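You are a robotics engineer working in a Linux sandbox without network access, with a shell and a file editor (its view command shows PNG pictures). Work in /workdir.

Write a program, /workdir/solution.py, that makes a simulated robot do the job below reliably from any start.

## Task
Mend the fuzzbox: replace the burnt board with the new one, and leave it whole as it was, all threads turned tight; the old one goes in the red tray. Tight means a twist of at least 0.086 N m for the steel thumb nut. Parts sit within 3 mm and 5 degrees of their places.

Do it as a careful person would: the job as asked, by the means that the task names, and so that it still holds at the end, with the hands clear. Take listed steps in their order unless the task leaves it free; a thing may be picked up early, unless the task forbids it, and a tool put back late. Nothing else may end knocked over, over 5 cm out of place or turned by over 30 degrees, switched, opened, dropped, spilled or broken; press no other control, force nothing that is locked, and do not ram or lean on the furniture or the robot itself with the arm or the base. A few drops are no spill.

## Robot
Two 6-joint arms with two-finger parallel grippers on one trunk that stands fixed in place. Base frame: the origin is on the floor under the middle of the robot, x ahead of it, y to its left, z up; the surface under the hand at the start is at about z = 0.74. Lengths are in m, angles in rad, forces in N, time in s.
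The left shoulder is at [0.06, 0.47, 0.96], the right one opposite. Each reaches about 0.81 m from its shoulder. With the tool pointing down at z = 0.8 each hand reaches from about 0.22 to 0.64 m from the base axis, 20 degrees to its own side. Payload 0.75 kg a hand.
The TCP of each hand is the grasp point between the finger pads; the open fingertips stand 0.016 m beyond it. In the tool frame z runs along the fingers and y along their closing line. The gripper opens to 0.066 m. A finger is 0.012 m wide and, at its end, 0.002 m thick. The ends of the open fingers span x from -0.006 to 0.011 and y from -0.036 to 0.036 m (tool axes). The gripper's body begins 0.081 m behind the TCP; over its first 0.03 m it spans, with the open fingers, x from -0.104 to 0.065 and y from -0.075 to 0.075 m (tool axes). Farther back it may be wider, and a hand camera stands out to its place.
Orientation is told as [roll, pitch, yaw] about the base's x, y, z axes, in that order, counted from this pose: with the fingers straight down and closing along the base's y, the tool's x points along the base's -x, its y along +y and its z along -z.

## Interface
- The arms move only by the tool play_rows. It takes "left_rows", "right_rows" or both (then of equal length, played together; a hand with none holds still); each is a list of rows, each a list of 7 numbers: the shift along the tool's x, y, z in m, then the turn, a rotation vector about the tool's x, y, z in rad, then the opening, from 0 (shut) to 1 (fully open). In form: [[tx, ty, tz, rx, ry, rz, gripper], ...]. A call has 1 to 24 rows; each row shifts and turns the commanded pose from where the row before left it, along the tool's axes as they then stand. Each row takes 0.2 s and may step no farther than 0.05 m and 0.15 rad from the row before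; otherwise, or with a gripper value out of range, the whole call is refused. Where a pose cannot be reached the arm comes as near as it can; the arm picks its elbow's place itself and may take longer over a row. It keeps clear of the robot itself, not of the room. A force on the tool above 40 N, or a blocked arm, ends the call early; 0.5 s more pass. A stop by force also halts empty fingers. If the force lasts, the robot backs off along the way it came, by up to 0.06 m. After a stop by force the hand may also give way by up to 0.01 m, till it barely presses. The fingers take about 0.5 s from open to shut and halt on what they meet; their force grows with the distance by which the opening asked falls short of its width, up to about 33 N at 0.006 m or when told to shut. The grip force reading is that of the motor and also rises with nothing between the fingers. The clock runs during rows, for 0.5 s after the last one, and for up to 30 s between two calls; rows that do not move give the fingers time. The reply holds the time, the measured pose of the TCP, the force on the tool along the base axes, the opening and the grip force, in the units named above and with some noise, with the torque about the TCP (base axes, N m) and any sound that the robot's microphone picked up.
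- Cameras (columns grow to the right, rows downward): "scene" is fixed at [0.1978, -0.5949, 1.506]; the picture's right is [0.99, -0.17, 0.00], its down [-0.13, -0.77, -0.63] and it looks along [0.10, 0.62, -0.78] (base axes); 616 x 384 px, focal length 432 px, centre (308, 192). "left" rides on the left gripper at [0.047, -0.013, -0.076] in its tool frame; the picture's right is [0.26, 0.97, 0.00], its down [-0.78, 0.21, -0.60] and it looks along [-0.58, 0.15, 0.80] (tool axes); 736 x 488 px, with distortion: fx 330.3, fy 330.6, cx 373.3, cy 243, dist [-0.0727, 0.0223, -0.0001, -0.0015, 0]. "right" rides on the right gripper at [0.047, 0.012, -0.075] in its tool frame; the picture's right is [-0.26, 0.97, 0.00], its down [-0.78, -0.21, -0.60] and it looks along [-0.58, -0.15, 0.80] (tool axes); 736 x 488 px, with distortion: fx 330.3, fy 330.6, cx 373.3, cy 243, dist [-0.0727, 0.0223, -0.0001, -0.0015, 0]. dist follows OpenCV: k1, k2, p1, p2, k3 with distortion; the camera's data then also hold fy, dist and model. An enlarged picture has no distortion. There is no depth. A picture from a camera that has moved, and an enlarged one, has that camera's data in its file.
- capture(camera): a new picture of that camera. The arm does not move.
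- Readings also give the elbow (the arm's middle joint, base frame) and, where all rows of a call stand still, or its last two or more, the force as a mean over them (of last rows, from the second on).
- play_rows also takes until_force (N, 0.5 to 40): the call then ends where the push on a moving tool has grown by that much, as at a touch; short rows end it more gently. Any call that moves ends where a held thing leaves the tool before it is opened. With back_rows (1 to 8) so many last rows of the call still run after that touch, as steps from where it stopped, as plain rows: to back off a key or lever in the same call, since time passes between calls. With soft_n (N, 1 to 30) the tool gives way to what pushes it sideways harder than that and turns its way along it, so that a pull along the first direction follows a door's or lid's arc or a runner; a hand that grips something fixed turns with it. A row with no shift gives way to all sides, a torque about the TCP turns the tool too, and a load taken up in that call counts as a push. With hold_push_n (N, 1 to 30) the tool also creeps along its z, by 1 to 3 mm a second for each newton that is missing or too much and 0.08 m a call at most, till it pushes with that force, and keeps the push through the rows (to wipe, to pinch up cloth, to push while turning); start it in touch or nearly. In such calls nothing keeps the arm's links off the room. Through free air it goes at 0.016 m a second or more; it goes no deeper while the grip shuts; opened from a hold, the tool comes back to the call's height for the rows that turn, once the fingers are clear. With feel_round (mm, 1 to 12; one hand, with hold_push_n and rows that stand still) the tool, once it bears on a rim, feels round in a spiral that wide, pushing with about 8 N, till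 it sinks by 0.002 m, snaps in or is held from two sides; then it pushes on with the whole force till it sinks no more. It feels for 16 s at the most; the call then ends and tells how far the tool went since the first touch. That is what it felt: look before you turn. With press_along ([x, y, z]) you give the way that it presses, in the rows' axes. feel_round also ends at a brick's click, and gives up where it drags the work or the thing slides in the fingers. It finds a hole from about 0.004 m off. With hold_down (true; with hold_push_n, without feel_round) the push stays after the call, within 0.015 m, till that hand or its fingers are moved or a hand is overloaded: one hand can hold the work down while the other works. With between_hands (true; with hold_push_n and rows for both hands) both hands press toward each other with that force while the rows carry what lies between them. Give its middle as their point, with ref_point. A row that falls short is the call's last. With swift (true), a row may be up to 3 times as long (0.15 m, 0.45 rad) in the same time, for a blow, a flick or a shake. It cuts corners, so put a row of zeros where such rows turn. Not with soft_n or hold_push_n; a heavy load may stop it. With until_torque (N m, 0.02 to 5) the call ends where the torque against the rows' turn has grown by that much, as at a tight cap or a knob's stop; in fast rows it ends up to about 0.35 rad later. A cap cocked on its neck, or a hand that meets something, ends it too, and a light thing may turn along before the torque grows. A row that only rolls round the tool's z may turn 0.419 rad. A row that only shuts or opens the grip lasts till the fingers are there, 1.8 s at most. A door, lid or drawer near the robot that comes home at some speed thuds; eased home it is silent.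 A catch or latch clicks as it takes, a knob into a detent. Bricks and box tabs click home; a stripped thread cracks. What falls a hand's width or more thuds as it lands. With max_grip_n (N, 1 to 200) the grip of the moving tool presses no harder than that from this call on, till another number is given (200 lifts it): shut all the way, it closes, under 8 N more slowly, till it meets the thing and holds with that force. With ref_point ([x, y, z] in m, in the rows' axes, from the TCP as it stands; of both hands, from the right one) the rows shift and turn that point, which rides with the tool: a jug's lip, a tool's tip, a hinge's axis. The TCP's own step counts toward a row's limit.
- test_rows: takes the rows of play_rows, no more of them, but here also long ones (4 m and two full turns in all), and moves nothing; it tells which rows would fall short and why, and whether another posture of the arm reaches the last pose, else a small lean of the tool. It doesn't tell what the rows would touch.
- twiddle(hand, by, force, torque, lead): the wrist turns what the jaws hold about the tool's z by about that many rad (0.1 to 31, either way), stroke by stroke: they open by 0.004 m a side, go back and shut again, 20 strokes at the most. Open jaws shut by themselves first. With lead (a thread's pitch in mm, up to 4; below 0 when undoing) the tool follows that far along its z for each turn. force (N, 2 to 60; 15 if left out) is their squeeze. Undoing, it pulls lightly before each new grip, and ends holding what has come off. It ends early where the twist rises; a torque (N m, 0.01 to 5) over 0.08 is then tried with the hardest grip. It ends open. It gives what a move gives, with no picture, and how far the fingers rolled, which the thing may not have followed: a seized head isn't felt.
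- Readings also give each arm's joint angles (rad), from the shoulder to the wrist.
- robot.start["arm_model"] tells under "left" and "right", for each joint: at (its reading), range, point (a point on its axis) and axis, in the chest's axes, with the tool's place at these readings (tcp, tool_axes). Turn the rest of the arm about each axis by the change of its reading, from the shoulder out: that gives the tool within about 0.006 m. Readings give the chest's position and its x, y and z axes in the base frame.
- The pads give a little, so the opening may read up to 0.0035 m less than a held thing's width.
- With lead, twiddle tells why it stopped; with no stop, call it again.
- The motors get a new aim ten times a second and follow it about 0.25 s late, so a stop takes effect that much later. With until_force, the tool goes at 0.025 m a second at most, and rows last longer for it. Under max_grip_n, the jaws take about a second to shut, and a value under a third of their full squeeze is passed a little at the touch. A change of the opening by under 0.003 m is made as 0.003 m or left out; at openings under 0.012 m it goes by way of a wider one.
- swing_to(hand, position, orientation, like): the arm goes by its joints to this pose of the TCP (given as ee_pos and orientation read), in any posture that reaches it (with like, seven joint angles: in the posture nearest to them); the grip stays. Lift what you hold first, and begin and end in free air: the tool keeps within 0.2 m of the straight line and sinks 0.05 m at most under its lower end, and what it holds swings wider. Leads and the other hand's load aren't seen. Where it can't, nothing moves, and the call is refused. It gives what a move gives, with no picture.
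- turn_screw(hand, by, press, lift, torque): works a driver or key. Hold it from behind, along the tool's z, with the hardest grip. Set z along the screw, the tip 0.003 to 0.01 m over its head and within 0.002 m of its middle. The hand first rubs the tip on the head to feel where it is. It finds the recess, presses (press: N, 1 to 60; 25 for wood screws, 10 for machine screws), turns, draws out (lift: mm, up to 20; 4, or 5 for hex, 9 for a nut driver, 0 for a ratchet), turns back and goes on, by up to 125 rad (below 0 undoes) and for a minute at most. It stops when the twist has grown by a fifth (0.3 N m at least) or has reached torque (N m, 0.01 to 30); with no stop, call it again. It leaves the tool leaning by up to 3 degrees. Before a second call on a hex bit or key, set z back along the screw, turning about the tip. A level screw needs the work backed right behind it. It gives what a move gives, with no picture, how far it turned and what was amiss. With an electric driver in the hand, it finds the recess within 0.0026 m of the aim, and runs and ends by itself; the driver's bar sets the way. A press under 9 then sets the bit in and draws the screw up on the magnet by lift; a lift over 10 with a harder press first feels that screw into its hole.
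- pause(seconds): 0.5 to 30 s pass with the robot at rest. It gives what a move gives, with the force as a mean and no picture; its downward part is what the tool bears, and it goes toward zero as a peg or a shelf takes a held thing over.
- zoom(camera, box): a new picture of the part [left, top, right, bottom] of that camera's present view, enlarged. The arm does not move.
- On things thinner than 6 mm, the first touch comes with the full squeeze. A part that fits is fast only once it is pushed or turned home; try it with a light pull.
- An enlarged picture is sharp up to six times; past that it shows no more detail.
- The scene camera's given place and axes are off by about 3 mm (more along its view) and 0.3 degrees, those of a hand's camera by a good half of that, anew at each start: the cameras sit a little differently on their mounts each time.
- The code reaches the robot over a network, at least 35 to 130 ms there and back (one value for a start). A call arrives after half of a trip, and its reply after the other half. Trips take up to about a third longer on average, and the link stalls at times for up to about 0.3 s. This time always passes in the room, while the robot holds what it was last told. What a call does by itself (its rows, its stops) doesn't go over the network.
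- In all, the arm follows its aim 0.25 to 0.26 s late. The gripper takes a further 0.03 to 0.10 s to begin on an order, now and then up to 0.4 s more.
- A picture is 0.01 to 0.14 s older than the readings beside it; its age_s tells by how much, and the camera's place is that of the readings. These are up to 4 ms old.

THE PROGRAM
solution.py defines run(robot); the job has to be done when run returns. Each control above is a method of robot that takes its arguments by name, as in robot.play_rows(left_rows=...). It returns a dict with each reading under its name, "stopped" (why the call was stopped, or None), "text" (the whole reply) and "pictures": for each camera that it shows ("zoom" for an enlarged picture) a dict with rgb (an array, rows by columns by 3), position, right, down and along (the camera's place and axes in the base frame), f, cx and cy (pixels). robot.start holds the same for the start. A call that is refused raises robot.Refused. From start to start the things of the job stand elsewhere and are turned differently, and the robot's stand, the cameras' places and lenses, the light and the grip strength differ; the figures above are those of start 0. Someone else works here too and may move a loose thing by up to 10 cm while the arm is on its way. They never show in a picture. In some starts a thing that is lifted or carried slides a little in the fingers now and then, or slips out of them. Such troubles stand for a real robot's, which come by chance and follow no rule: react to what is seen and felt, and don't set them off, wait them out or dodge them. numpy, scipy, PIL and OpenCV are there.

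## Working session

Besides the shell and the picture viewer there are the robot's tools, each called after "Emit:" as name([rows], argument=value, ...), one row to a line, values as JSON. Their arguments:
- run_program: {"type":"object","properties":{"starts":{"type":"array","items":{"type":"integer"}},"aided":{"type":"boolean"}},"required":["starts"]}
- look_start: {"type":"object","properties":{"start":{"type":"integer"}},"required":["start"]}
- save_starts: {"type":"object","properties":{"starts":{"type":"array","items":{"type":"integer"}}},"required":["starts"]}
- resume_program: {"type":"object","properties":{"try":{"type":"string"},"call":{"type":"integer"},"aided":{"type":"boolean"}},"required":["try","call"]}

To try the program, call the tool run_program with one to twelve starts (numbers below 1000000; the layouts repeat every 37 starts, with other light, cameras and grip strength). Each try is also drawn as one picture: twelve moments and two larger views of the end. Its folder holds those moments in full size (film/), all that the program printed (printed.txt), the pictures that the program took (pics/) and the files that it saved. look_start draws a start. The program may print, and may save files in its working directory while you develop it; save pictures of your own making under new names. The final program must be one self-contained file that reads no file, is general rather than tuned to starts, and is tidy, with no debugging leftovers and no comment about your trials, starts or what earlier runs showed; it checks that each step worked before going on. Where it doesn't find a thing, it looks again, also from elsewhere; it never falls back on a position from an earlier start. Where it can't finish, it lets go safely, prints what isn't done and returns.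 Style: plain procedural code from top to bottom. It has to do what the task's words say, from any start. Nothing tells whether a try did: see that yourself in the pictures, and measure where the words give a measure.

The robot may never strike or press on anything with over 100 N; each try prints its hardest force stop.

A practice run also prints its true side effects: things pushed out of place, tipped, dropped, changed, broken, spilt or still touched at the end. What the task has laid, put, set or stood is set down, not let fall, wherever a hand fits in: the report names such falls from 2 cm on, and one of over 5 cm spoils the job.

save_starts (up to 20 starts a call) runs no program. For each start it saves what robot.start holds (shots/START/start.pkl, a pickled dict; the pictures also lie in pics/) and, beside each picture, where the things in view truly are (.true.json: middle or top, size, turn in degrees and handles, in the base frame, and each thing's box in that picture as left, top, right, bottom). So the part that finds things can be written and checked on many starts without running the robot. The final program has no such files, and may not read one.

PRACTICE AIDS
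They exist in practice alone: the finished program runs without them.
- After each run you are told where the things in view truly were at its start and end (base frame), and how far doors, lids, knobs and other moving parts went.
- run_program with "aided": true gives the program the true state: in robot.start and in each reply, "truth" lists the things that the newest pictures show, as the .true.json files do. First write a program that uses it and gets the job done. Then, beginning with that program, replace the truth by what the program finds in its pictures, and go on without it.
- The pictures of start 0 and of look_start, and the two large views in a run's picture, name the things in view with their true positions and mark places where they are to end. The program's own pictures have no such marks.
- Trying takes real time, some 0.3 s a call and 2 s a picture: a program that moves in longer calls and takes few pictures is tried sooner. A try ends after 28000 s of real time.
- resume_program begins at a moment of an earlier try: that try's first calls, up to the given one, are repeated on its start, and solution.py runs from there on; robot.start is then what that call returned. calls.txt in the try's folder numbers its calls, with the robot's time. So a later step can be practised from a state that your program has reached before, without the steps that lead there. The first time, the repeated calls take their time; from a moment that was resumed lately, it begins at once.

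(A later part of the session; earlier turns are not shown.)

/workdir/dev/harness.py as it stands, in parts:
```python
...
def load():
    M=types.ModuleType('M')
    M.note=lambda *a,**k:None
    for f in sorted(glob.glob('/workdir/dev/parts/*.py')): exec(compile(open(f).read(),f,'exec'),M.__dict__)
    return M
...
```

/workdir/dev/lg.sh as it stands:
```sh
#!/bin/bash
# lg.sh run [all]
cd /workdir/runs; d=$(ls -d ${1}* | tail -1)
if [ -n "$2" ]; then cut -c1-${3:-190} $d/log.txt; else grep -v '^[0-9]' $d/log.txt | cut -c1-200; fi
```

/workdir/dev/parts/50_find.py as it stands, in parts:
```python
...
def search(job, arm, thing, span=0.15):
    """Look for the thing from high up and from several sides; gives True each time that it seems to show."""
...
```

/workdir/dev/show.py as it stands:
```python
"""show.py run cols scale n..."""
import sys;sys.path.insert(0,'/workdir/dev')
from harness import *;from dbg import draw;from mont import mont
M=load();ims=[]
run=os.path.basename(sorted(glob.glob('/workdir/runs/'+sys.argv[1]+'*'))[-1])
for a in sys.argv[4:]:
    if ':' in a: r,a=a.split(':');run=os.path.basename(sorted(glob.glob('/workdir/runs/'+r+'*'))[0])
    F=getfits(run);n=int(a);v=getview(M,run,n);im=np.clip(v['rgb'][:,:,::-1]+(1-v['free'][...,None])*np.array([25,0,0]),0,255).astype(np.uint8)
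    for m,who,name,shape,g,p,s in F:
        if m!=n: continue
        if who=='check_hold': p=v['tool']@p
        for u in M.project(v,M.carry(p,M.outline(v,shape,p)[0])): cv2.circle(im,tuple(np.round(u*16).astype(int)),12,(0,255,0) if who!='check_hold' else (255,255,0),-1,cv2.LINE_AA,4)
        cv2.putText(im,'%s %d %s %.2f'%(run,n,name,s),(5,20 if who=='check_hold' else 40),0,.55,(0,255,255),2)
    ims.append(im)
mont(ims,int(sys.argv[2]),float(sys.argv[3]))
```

View /tmp/a.png

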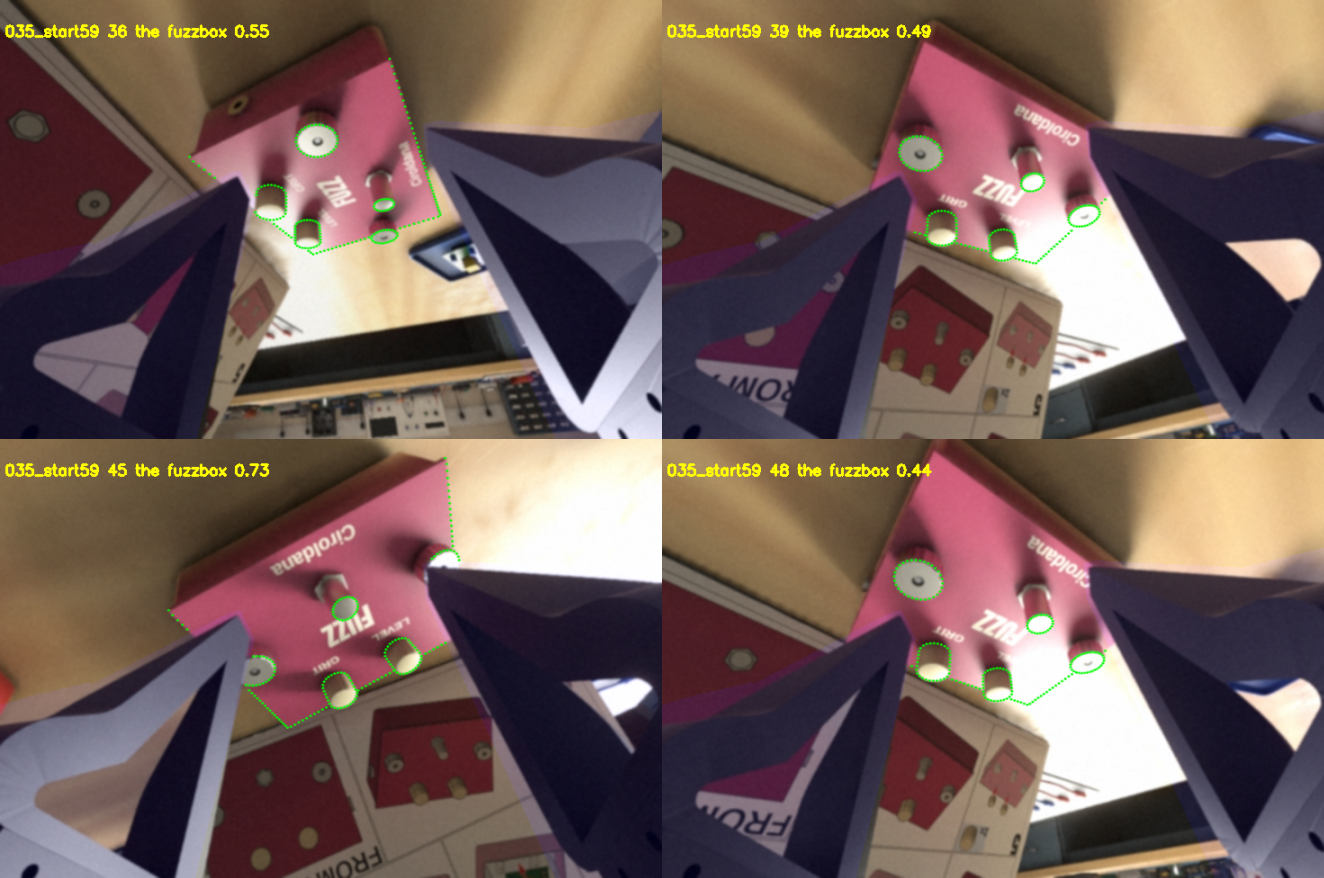

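```bash
cd /workdir; python3 - <<'E'
import glob,re,numpy as np,json
R=[]
for f in glob.glob('runs/03[35]*/log.txt'):
    L=[l for l in open(f).read().split('\n') if 'truth' not in l]
    for i,l in enumerate(L):
        if l.startswith('down '):
            m=re.search(r'set_down (\w) \[(.*?)\] F \[(.*?)\]',L[i-1]);m0=re.search(r'\[(.*?)\]',L[i-2]);p=np.array(m[2].split(),float)
            R.append((round(np.hypot(p[0]-60,p[1]-(470 if m[1]=='l' else -470))),m[3],round(float(m0[1].split()[2])-p[2],1),l[9:19],l.split('[')[1].split()[2]))
for r in sorted(R)[:32:2]+sorted(R)[-4:]: print(r)
last=None
for f in sorted(glob.glob('runs/035_start59/pics/*.true.json')):
    for t in json.load(open(f))['things']:
        if 'leaflet' in t['name'] and t['centre']!=last: last=t['centre'];print(f,last)
E
ls runs/035_start59/pics | head -4; for s in 38 55 69 49 47; do echo $s; dev/lg.sh 035_start$s | grep '=====\|truth fuzzbox case\|^stop\|pulled\|pushed\|^aim\|see.*burnt' | sed 's/aim the.*/A/; s/=====//; s/ the .*knob$//; s/ the .*nut$//; s/ the [a-z ]*$//; s/{.until_torque.: //; s/\(\.[0-9][0-9][0-9]\)[0-9]*/\1/g; s/\(pushed [-0-9.]*\).*/\1/; s/ at \[.*//; s/truth fuzzbox //' | tr -s ' \n' ' '; echo; done
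```

```text
(234, '-4 -2 25', np.float64(5.8), 'right nut ', '-0.5')
(248, '-9  0 22', np.float64(7.7), 'left knob ', '-2.3')
(286, '-4  3 30', np.float64(3.5), 'right knob', '1.1')
(290, '-5  1 24', np.float64(6.5), 'right knob', '-1.2')
(312, '-3 -3 14', np.float64(7.0), 'burnt boar', '-1.9')
(345, '-11   9  28', np.float64(4.4), 'right knob', '0.3')
(345, '-8  6 17', np.float64(4.3), 'right knob', '0.2')
(350, '-8  7 22', np.float64(5.2), 'right knob', '0.6')
(364, '-5  0 14', np.float64(6.2), 'left nut [', '-0.8')
(374, '-5 -9 18', np.float64(4.1), 'left knob ', '0.6')
(379, '-10   0  14', np.float64(5.3), 'cover [ 1.', '-0.7')
(384, '-5 -5 14', np.float64(6.8), 'right nut ', '0.2')
(393, '-2 -2 18', np.float64(3.8), 'burnt boar', '2.')
(401, '-1  1 17', np.float64(6.4), 'left nut [', '-0.4')
(414, '-11   5  15', np.float64(3.8), 'left nut [', '0.5')
(425, '-5 -5 12', np.float64(6.7), 'right knob', '-0.9')
(472, '-2  1 11', np.float64(6.5), 'left nut [', '-0.5')
(473, '-11  -5  14', np.float64(4.7), 'right knob', '1.3')
(483, '3 2 8', np.float64(6.4), 'right nut ', '-1.9')
(554, '0 1 7', np.float64(5.2), 'burnt boar', '-1.1')
000_left.json
000_left.png
000_right.json
000_right.png
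38
 0 get_bearings case [0.339, -0.075, 0.769] -105.0 0 1 draw_up_box case [0.368, -0.052, 0.769] -104.0 0 2 take_off_knob pulled the left knob 16 True 3 take_off_knob pulled the right knob 10 True 4 take_off_nut 5 take_off_nut case [0.365, -0.058, 0.769] -101.0 0 6 take_off_cover 7 take_out_board pulled the burnt board 12 True 8 put_in_tray see 529 glimpse burnt board sup 0.44 see 529 glimpse burnt board sup 0.49 see 532 glimpse burnt board sup 0.37 see 532 glimpse burnt board sup 0.35 9 plug_in A pushed 7.4 A 10 put_on A 11 put_on A pushed 9.1 A 12 tighten stop 0.08} -1.952 5.165 stop 0.172} -2.030 0.077 13 put_on A 14 tighten stop 0.08} -2.254 5.459 stop 0.172} -2.630 0.376 15 plug_in A pushed 2.4 16 plug_in A 17 put_back_box 
55
 0 get_bearings case [0.32, -0.033, 0.769] -115.0 0 1 draw_up_box case [0.374, -0.036, 0.769] -108.0 0 2 take_off_knob pulled the left knob 8 True 3 take_off_knob pulled the right knob 20 True 4 take_off_nut case [0.36, -0.059, 0.769] -108.0 0 5 take_off_nut 6 take_off_cover 7 take_out_board pulled the burnt board 8 True 8 put_in_tray see 544 glimpse burnt board sup 0.44 see 544 glimpse burnt board sup 0.44 see 547 glimpse burnt board sup 0.37 see 547 glimpse burnt board sup 0.33 9 plug_in A 10 put_on A pushed 14.2 A 11 put_on A 12 tighten stop 0.08} -2.106 -5.287 stop 0.172} -2.310 -0.204 13 put_on A 14 tighten stop 0.08} -2.337 0.032 stop 0.172} -2.830 0.493 15 plug_in A 16 plug_in A 17 put_back_box 
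69
 0 get_bearings case [0.323, 0.05, 0.769] -52.0 0 1 draw_up_box case [0.379, 0.042, 0.769] -98.0 0 2 take_off_knob pulled the left knob 16 True 3 take_off_knob pulled the right knob 14 True 4 take_off_nut 5 take_off_nut 6 take_off_cover 7 take_out_board pulled the burnt board 6 True 8 put_in_tray see 535 glimpse burnt board sup 0.36 see 535 glimpse burnt board sup 0.40 see 538 glimpse burnt board sup 0.40 see 538 glimpse burnt board sup 0.41 9 plug_in A 10 put_on A pushed 2.3 11 put_on A 12 tighten stop 0.08} -2.456 -0.128 stop 0.172} -3.139 -0.682 13 put_on A pushed 8.6 A pushed 1.2 14 tighten stop 0.08} -2.167 5.371 stop 0.172} -2.423 0.256 15 plug_in A 16 plug_in A pushed 1.9 17 put_back_box 
49
 0 get_bearings case [0.444, 0.118, 0.769] -98.0 0 1 draw_up_box case [0.395, 0.077, 0.769] -98.0 0 2 take_off_knob pulled the left knob 12 True 3 take_off_knob pulled the right knob 10 True 4 take_off_nut case [0.386, 0.048, 0.769] -100.0 0 case [0.373, 0.017, 0.769] -98.0 0 5 take_off_nut 6 take_off_cover 7 take_out_board pulled the burnt board 8 True 8 put_in_tray see 604 glimpse burnt board sup 0.45 see 604 glimpse burnt board sup 0.47 see 607 glimpse burnt board sup 0.39 see 607 glimpse burnt board sup 0.36 9 plug_in A pushed 2.7 10 put_on A 11 put_on A 12 tighten stop 0.08} -2.546 -0.240 stop 0.172} -2.618 -0.071 13 put_on A pushed 7.9 A 14 tighten stop 0.08} -2.536 0.196 stop 0.172} -2.559 0.023 15 plug_in A 16 plug_in A pushed 4.9 case [0.368, 0.023, 0.769] -103.0 0 
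47
 0 get_bearings case [0.384, -0.001, 0.769] -97.0 0 1 draw_up_box 2 take_off_knob pulled the left knob 20 True 3 take_off_knob pulled the right knob 18 True 4 take_off_nut 5 take_off_nut 6 take_off_cover 7 take_out_board pulled the burnt board 14 True 8 put_in_tray see 465 glimpse burnt board sup 0.35 see 465 glimpse burnt board sup 0.36 see 468 glimpse burnt board sup 0.51 see 468 glimpse burnt board sup 0.48 9 plug_in A 10 put_on A 11 put_on A pushed 9.1 A 12 tighten stop 0.08} -2.458 -0.151 stop 0.172} -2.583 -0.125 13 put_on A 14 tighten stop 0.08} -2.100 5.259 stop 0.172} -2.256 0.156 15 plug_in A 16 plug_in A pushed 12.7 A pushed 12.2 A 17 put_back_box 
```

```bash
cd /workdir; dev/lg.sh 035_start69 all 125 | grep -v ' look ' | grep -m1 -B24 -A9 "^stop {'until_torque': 0.172" | grep -v reach_for; dev/lg.sh 035_start69 | grep -A8 "===== 13"|grep fuzzbox;  dev/lg.sh 035_start55 | grep -B4 -A7 "===== 15"|grep 'fuzzbox\|stop'; python3 dev/show.py 035_start38 2 0.9 529 532 035_start47:465 468
```

```text
702 1066s screw l until_torque=0.08 [369.9  94.2 803.9] F [ 3 -3  2] Tz -0.31 w 19.4/33 stopped in row 3 (left hand): the tor
stop {'until_torque': 0.08} -2.4566776779327966 -0.12817965018512867
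703 1067s let_go l [369.8  94.2 804.1] F [ 5 -5 -6] Tz -0.23 w 19.4/33
704 1068s let_go l [370.8  92.2 808. ] F [ 4 -4 -4] Tz -0.16 w 33.4/0
705 1070s withdraw l [371.4  89.9 851.8] F [ 0 -1 -5] Tz 0.08 w 33.4/0
706 1071s swing l swing_to  [367.7  92.4 863.3] F [-1  1 -4] Tz -0.13 w 33.4/0
707 1076s look_from l [367.5  96.  862.9] F [ 4 -5 -2] Tz 0.15 w 66.1/0
708 1078s look_from l [369.   95.1 844. ] F [ 2 -2  3] Tz 0.13 w 66.1/0
  see 710 glimpse fuzzbox sup 0.88 at [380.9  48.1 781.7] d [ 0.5  0.3  0.2 -0.  -0.2  0.1]
715 1084s wind_back l [370.7  95.1 802.3] F [ 2 -2  2] Tz -0.07 w 42.2/0
716 1085s wind_back l [370.4  95.6 802.1] F [ 0 -1  1] Tz -0.11 w 42.2/0
  see 718 glimpse fuzzbox sup 0.81 at [380.4  48.2 781.8] d [-0.4  0.1  0.1  0.1 -0.2  0.2]
719 1087s wind_back l [369.8  96.2 801.9] F [ 0  0 -1] Tz -0.11 w 42.2/0
720 1088s wind_back l [369.3  97.1 802.7] F [-3  3 -2] Tz -0.07 w 42.2/0
721 1089s wind_back l [371.5  92.8 805. ] F [ 4 -5 -4] Tz 0.06 w 42.2/0
722 1090s wind_back l [370.8  94.5 805.3] F [ 8 -8 -4] Tz -0.07 w 42.2/0
   wind [ 0.8 -0.7  1.1 -3.8 -2.5  2.1] -0.3
723 1092s wind_back l [370.3  94.4 805.4] F [ 8 -9  0] Tz -0.03 w 20.5/33
724 1093s wind_back l [370.1  94.4 805.7] F [ 3 -3  5] Tz 0.0 w 20.5/32
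725 1102s screw l until_torque=0.172 [370.   97.3 804.5] F [-1 -1  2] Tz -0.03 w 19.4/34 stopped in row 24 (left hand): the t
stop {'until_torque': 0.172} -3.1395684392897563 -0.6828907613569596
726 1103s let_go l [370.1  97.4 804.8] F [ 3 -4 -7] Tz 0.03 w 19.4/33
727 1104s let_go l [371.2  96.4 809. ] F [ 2 -2 -4] Tz -0.02 w 33.4/0
728 1106s withdraw l [371.7  95.2 854.1] F [-1  0 -5] Tz -0.08 w 33.4/0
729 1107s rest l [371.4  95.8 899.9] F [ 0  0 -4] Tz -0.05 w 33.4/0
730 1108s swing l swing_to  [303.2 367.  972.7] F [ 7 -3  1] Tz -0.15 w 33.4/0
731 1109s swing r swing_to  [ 295.7 -380.1  974.3] F [0 1 0] Tz 0.06 w 65.7/0
===== 13 put_on the right nut
732 1113s look_from r [ 409.2 -172.2  835.5] F [-3 -2  2] Tz -0.02 w 65.7/0
  see 734 glimpse right nut sup 0.78 at [ 438.6 -158.5  739.9] d [ 0.4  0.  -0.1 -0.   0.  -0. ]
  see 746 glimpse fuzzbox sup 0.92 at [381.6  48.  782.1] d [ 1.2 -0.3  0.2  0.1 -0.  -0.3]
  see 881 glimpse fuzzbox sup 0.68 at [363.9 -51.9 783.8] d [-0.8 -0.9  0.2  0.2 -0.3  0.1]
  see 881 glimpse fuzzbox sup 0.70 at [364.  -51.6 783.6] d [-0.6 -0.7  0.   0.2 -0.3 -0. ]
stop {'until_torque': 0.172} -2.8304275485473527 0.4932111678467117
  see 907 glimpse fuzzbox sup 0.77 at [365.  -51.1 784.1] d [ 1.1  0.8  0.3 -0.  -0.   0.5]
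```

View /tmp/a.png

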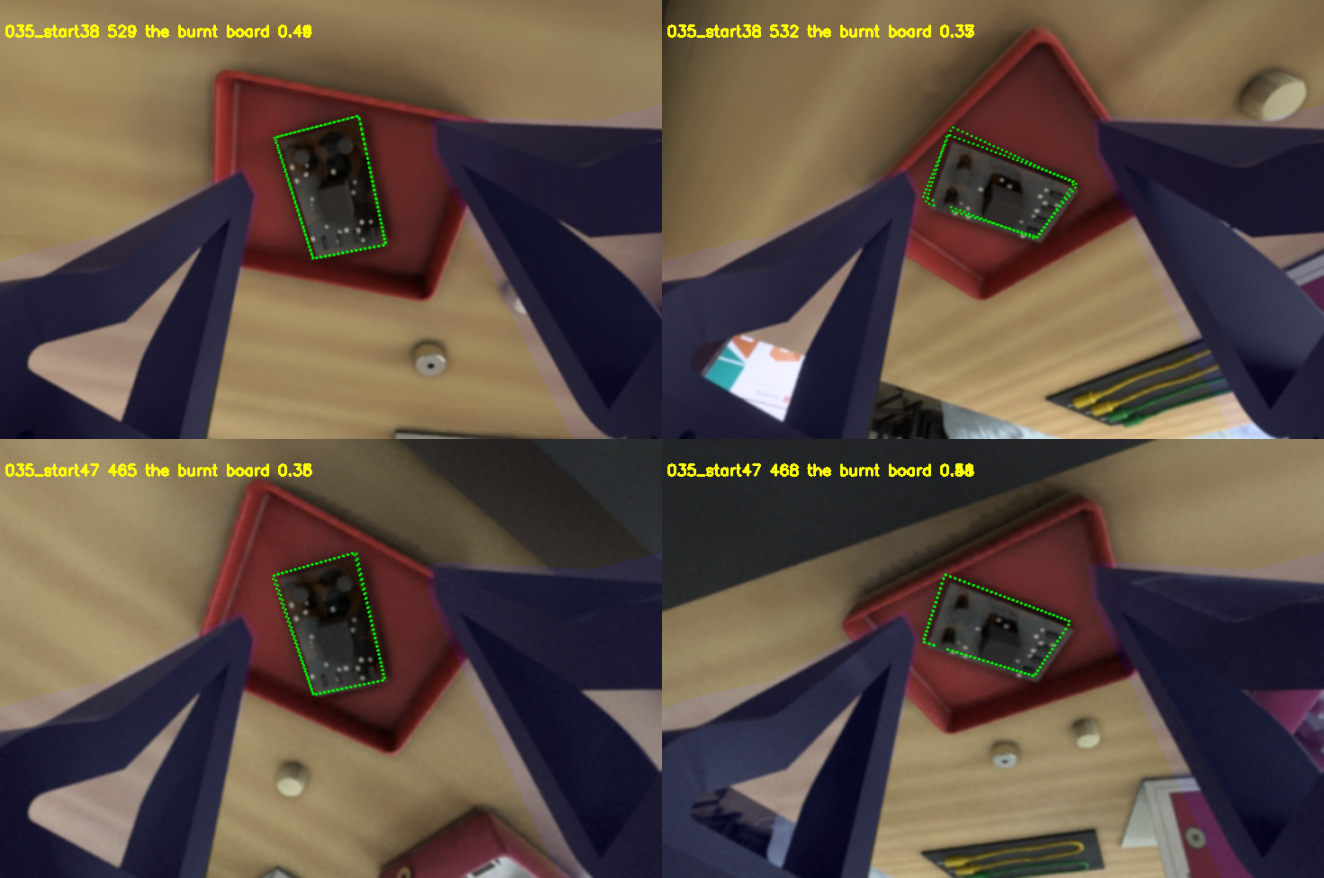

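```bash
cd /workdir; python3 - <<'E'
import re,numpy as np
L=open('runs/035_start59/log.txt').read().split('\n')
k=0
for l in L:
    m=re.match(r'\d+ \d+s (\w+) (\w) .*?\[(.*?)\] F',l)
    if m and m[1]!='look':
        p=np.array(m[3].split(),float)
        if p[0]>415: print(l[:170]);k+=1
        if k>14: break
E
python3 - <<'E'
import cv2
im=cv2.imread('/workdir/runs/035_start59/film.png');cv2.imwrite('/tmp/a.png',im[:600])
E
```

```text
366 508s calibrate l [501.4 200.2 916.1] F [-14   6  -2] Tz 0.08 w 66.0/0
369 512s calibrate l [547.7 240.5 876.1] F [-1 -1  7] Tz 0.09 w 65.6/0
372 516s calibrate l [489.1 263.9 860.4] F [ 9 -3 -2] Tz -0.06 w 66.0/0
375 519s calibrate l [519.5 200.5 862.2] F [-17   9   2] Tz -0.02 w 66.0/0
378 524s calibrate l [555.5 172.  858.5] F [17 -9 -1] Tz -0.11 w 66.0/0
381 528s calibrate l [520.2 170.9 850.7] F [ 14 -10  -1] Tz 0.11 w 66.0/0
384 531s calibrate l [512.6 205.3 848. ] F [12 -8 -1] Tz 0.09 w 66.0/0
387 534s rest l [511.  206.2 883.2] F [-1  0 -5] Tz 0.1 w 66.0/0
```

View /tmp/a.png

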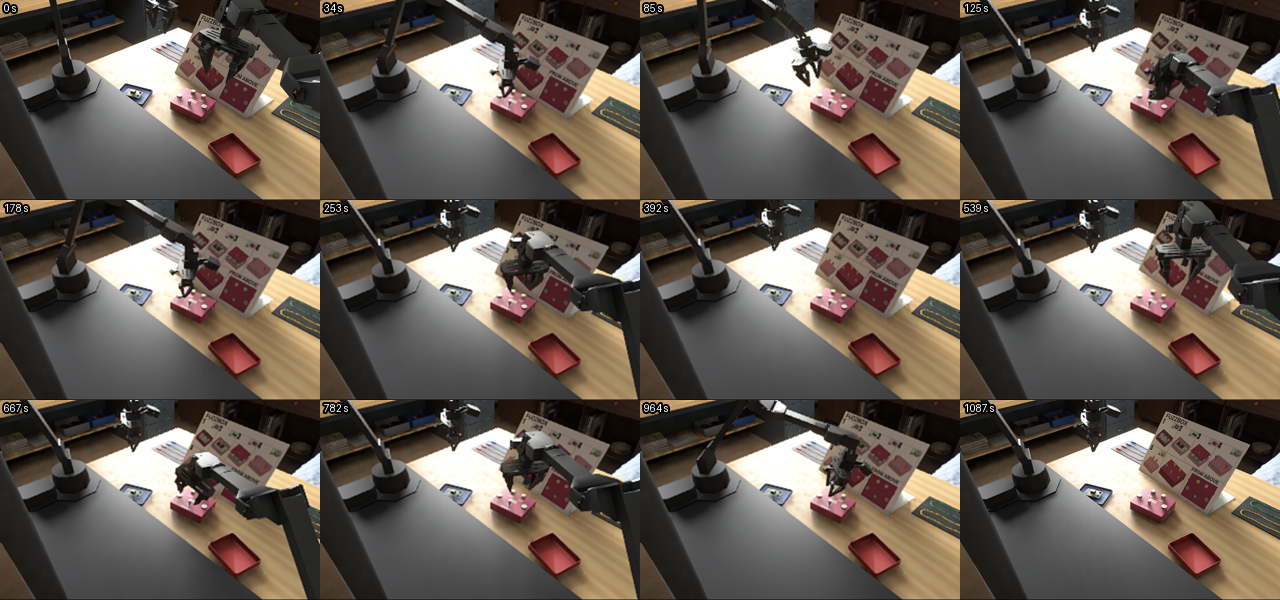

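```bash
cd /workdir/dev; wc -l parts/*; cat parts/10_head.py parts/20_shapes.py
```

```text
   99 parts/10_head.py
   96 parts/20_shapes.py
  226 parts/30_arm.py
  140 parts/40_vis.py
  178 parts/50_find.py
  181 parts/60_hand.py
  269 parts/70_job.py
 1189 total
"""Mend the fuzzbox: take it apart, swap the board and put it together again.

Poses are 4 x 4 matrices in the base frame. A thing's shape is a list of convex
solids, whose outlines are fitted to the edges in the hand cameras' pictures.
"""
from types import SimpleNamespace

import cv2
import numpy as np
from numpy.linalg import inv, norm
from scipy.optimize import least_squares
from scipy.spatial.transform import Rotation

X, Y, Z = np.eye(3)
DOWN = np.diag([-1.0, 1.0, -1.0])  # tool axes with the fingers straight down
JOINTS = [0, 1, 3, 4, 5, 6]
STICTION = np.array([0.0045, 0.013, 0.007, 0.002, 0.003, 0.005])  # rad that a joint trails its command
STIFFNESS = np.array([80.0, 245.0, 215.0, 58.0, 92.0, 40.0])  # N m for each rad that it is held back
REACH = 0.565  # shoulder to wrist, with the elbow still well bent
WRIST = 0.2  # wrist to TCP
TIP = 0.016  # TCP to fingertips
PINCH = np.array([0.002, 0, 0.010])  # where the pads take hold, in tool axes
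NEAREST = 0.28  # least x at which a hand gets down to the table beside the robot's stand
SPAN = 0.066  # full opening
TABLE = 0.74
DECK = TABLE + 0.043  # top face of the cover on the closed box
THREAD = 0.0046  # how far a nut rises before it is free
LEAD = 0.0008 / (2 * np.pi)  # and how far for each rad
TIGHT = 0.086  # twist at which a nut counts as tight
STROKE = 5.5  # turn of the wrist for each grip on a nut
TRAVEL = 0.865  # height of the TCP between places


# ---------------------------------------------------------------- geometry

def turn(vector):
    return cv2.Rodrigues(np.asarray(vector, float))[0]


def turn_vector(matrix):
    return Rotation.from_matrix(matrix[:3, :3]).as_rotvec()


def frame(place=(0, 0, 0), axes=None):
    pose = np.eye(4)
    pose[:3, 3] = place
    if axes is not None:
        pose[:3, :3] = axes
    return pose


def level(place, yaw=0.0):
    return frame(place, turn(yaw * Z))


def yaw_of(pose):
    return np.arctan2(pose[1, 0], pose[0, 0])


def wrap(angle):
    return (angle + np.pi) % (2 * np.pi) - np.pi


def carry(pose, points):
    return np.asarray(points, float) @ pose[:3, :3].T + pose[:3, 3]


def difference(pose, other):
    """Shift and turn vector that lead from other to pose."""
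    return np.r_[pose[:3, 3] - other[:3, 3], turn_vector(pose @ inv(other))]


def nudge(pose, change):
    return frame(pose[:3, 3] + change[:3], turn(change[3:]) @ pose[:3, :3])


def raised(pose, height):
    return frame(height * Z) @ pose


def prism(plan, *heights):
    return np.array([[x, y, z] for z in heights for x, y in plan])


def circle(radius, x=0.0, y=0.0):
    return [(x + radius * np.cos(a), y + radius * np.sin(a)) for a in np.arange(32) * np.pi / 16]


def oblong(length, width, radius=0.0, x=0.0, y=0.0):
    arc = np.linspace(0, np.pi / 2, 4 if radius else 1)
    return [(x + i * (length / 2 - radius * (1 - np.cos(a))), y + j * (width / 2 - radius * (1 - np.sin(a))))
            for i in (-1, 1) for j in (-1, 1) for a in arc]


def require(condition, trouble):
    if not condition:
        raise RuntimeError(trouble)


# ---------------------------------------------------------------- shapes
# A shape lists its solids from front to back, each as (points, cue, traits...). The cue tells how the
# logarithms of red, green and blue step up across the outline, going in; a solid without one only hides
# what follows. Of a "top" solid only the upper edge counts, and what follows a "hollow" one lies inside it.

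CUES = {"pink": (1, -2, 1), "green": (-1, 2, -1), "warm": (1.5, 0, -1.5), "red": (1.5, -1.5, 0),
        "pale": (-2, 1, 1.5), "dark": (-0.4, -0.4, -0.4), "any": (0, 0, 0)}

# The box's frame lies in the middle of the cover's top face, y toward the knobs.
STUDS = [(-0.057, -0.014), (0.057, -0.014)]
SHAFTS = [(-0.024, 0.038), (0.024, 0.038)]
SWITCH = (0.0, -0.030)

BUTTON = [(prism(circle(0.0063, *SWITCH), 0.023), "green"), (prism(circle(0.009, *SWITCH), 0, 0.023), None)]
CLOSED = BUTTON + [(np.vstack([prism(oblong(0.145, 0.12), 0), prism(oblong(0.143, 0.118), -0.04)]), "pink", "top")]
COVER = BUTTON + [(prism(oblong(0.145, 0.12), -0.003, 0), "pink")]
PINS = [(prism(circle(0.0035, *at), -0.035, 0.014), None) for at in STUDS + SHAFTS]
FLOOR = prism(oblong(0.1342, 0.1091, 0.003), -0.0352)
CASE = PINS + [(prism(circle(0.0085, *at), -0.035, -0.011), None) for at in SHAFTS] + [
    (prism(oblong(0.1452, 0.12, 0.006), -0.04, -0.0041), "pink", "top", "hollow"), (FLOOR, None, "hollow"),
    (prism(oblong(0.139, 0.1145, 0.003), -0.0025), "green", "hollow"), (FLOOR, "green")]
NUT = [(prism(circle(0.0106), 0.0125), "pale", "hollow"), (prism(circle(0.0028), 0.013), "dark")]
KNOB = [(prism(circle(0.0088), 0.016), "pale"), (prism(circle(0.0097), 0.0006, 0.0147), "any")]
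FITTED_NUT = [(prism(circle(0.0106), 0.0125), "green"), (prism(circle(0.011), 0, 0.013), None)]
STUD_TIP = [(np.vstack([prism(circle(0.0018), 0.0125), prism(circle(0.0023), 0, 0.01)]), "green")]
SHAFT_TIP = [(prism(circle(0.002), 0.0147), "green")]
FITTED_KNOB = [(prism(circle(0.0097), 0.0006, 0.0147), "green")]
TRAY = [(prism(oblong(0.14, 0.11, 0.0075), 0.003, 0.0225), "warm", "top")]

HANDLE = prism(oblong(0.0196, 0.0156), 0.0096, 0.0242)
PLATE = prism(oblong(0.0759, 0.0459), 0.008, 0.0096)
CAPACITORS = [(prism(circle(0.004, 0.028, y), 0.0096, 0.018), None) for y in (-0.012, 0.012)]
RESISTORS = [(prism(oblong(0.009, 0.003, 0.001, -0.028, y), 0.0116), "red") for y in (-0.015, -0.005, 0.005, 0.015)]
NEW_BOARD = [(HANDLE, "warm")] + CAPACITORS + RESISTORS + [(PLATE, "green")]
BURNT_BOARD = [(HANDLE, None)] + CAPACITORS + [(PLATE, "dark")]

# One finger with a margin, as two solids; y counts from its pad.
FINGER = [np.array([(0.009, -0.001, 0.019), (-0.0035, -0.001, 0.019), (0.009, 0.003, 0.019), (-0.014, -0.001, -0.06),
                    (0.025, -0.001, -0.06), (0.025, 0.036, -0.06), (-0.014, 0.036, -0.06)]),
          np.array([(0.021, 0.014, -0.028), (0.021, 0.03, -0.028), (0.028, 0.05, -0.045), (-0.02, 0.03, -0.03),
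                    (-0.02, 0.05, -0.06), (0.028, 0.0, -0.06), (0.028, 0.05, -0.06)])]


def shifted(shape, pose):
    return [(carry(pose, solid), *facts) for solid, *facts in shape]


# ---------------------------------------------------------------- things

def new_thing(name, shape, size, level_z=TABLE, **facts):
    """size is the thing's length and width, level_z the height of its frame when it stands on the table."""
    return SimpleNamespace(name=name, shape=shape, size=size, level_z=level_z, round=size[0] == size[1],
                           pose=None, spot=None, fitted=False, **facts)


def new_part(name, shape, size, seat, pinch, width, depth, fitted_shape=(), pin=(), level_z=TABLE):
    """seat is the part's place in the box's frame and depth how far above it the part begins to go in.
    It is gripped at pinch, in its own frame, and the opening then reads width."""
    part = new_thing(name, shape, size, level_z, seat=frame(seat), pinch=np.array(pinch), width=width, depth=depth,
                     fitted_shape=fitted_shape, pin=shifted(pin, frame([*seat[:2], 0])), in_hand=None, rise=0.0)
    part.fitted = True
    return part


def new_job(robot):
    job = SimpleNamespace(
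        robot=robot, arms=[new_arm(robot, "left"), new_arm(robot, "right")],
        box=new_thing("the fuzzbox", None, (0.151, 0.12), DECK),
        tray=new_thing("the red tray", TRAY, (0.14, 0.11)),
        knobs=[new_part(f"the {side} knob", KNOB, (0.02, 0.02), (*at, 0.002), (0, 0, 0.009), 0.018, 0.013,
                        FITTED_KNOB, SHAFT_TIP)
               for side, at in zip(("left", "right"), SHAFTS)],
        nuts=[new_part(f"the {side} nut", NUT, (0.022, 0.022), (*at, 0), (0, 0, 0.0095), 0.02, 0.0084,
                       FITTED_NUT, STUD_TIP)
              for side, at in zip(("left", "right"), STUDS)],
        cover=new_part("the cover", COVER, (0.145, 0.12), (0, 0, 0), (*SWITCH, 0.012), 0.012, 0.017,
                       level_z=TABLE + 0.003),
        burnt=new_part("the burnt board", BURNT_BOARD, (0.076, 0.046), (0, -0.02, -0.036), (0, 0, 0.019), 0.015, 0.008),
        spare=new_part("the new board", NEW_BOARD, (0.076, 0.046), (0, -0.02, -0.036), (0, 0, 0.019), 0.015, 0.008))
    job.things = [job.box, job.tray, *job.knobs, *job.nuts, job.cover, job.burnt, job.spare]
    job.arms[0].other, job.arms[1].other = job.arms[::-1]
    set_fitted(job, job.spare, False)
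    return job


def set_fitted(job, part, fitted):
    part.fitted = fitted
    on_top = [solid for small in job.nuts + job.knobs if small.fitted
              for solid in shifted(small.fitted_shape, small.seat)]
    job.box.shape = on_top + CLOSED if job.cover.fitted else CASE


def pose_of(job, thing):
    return job.box.pose @ thing.seat if thing.fitted else thing.pose
```

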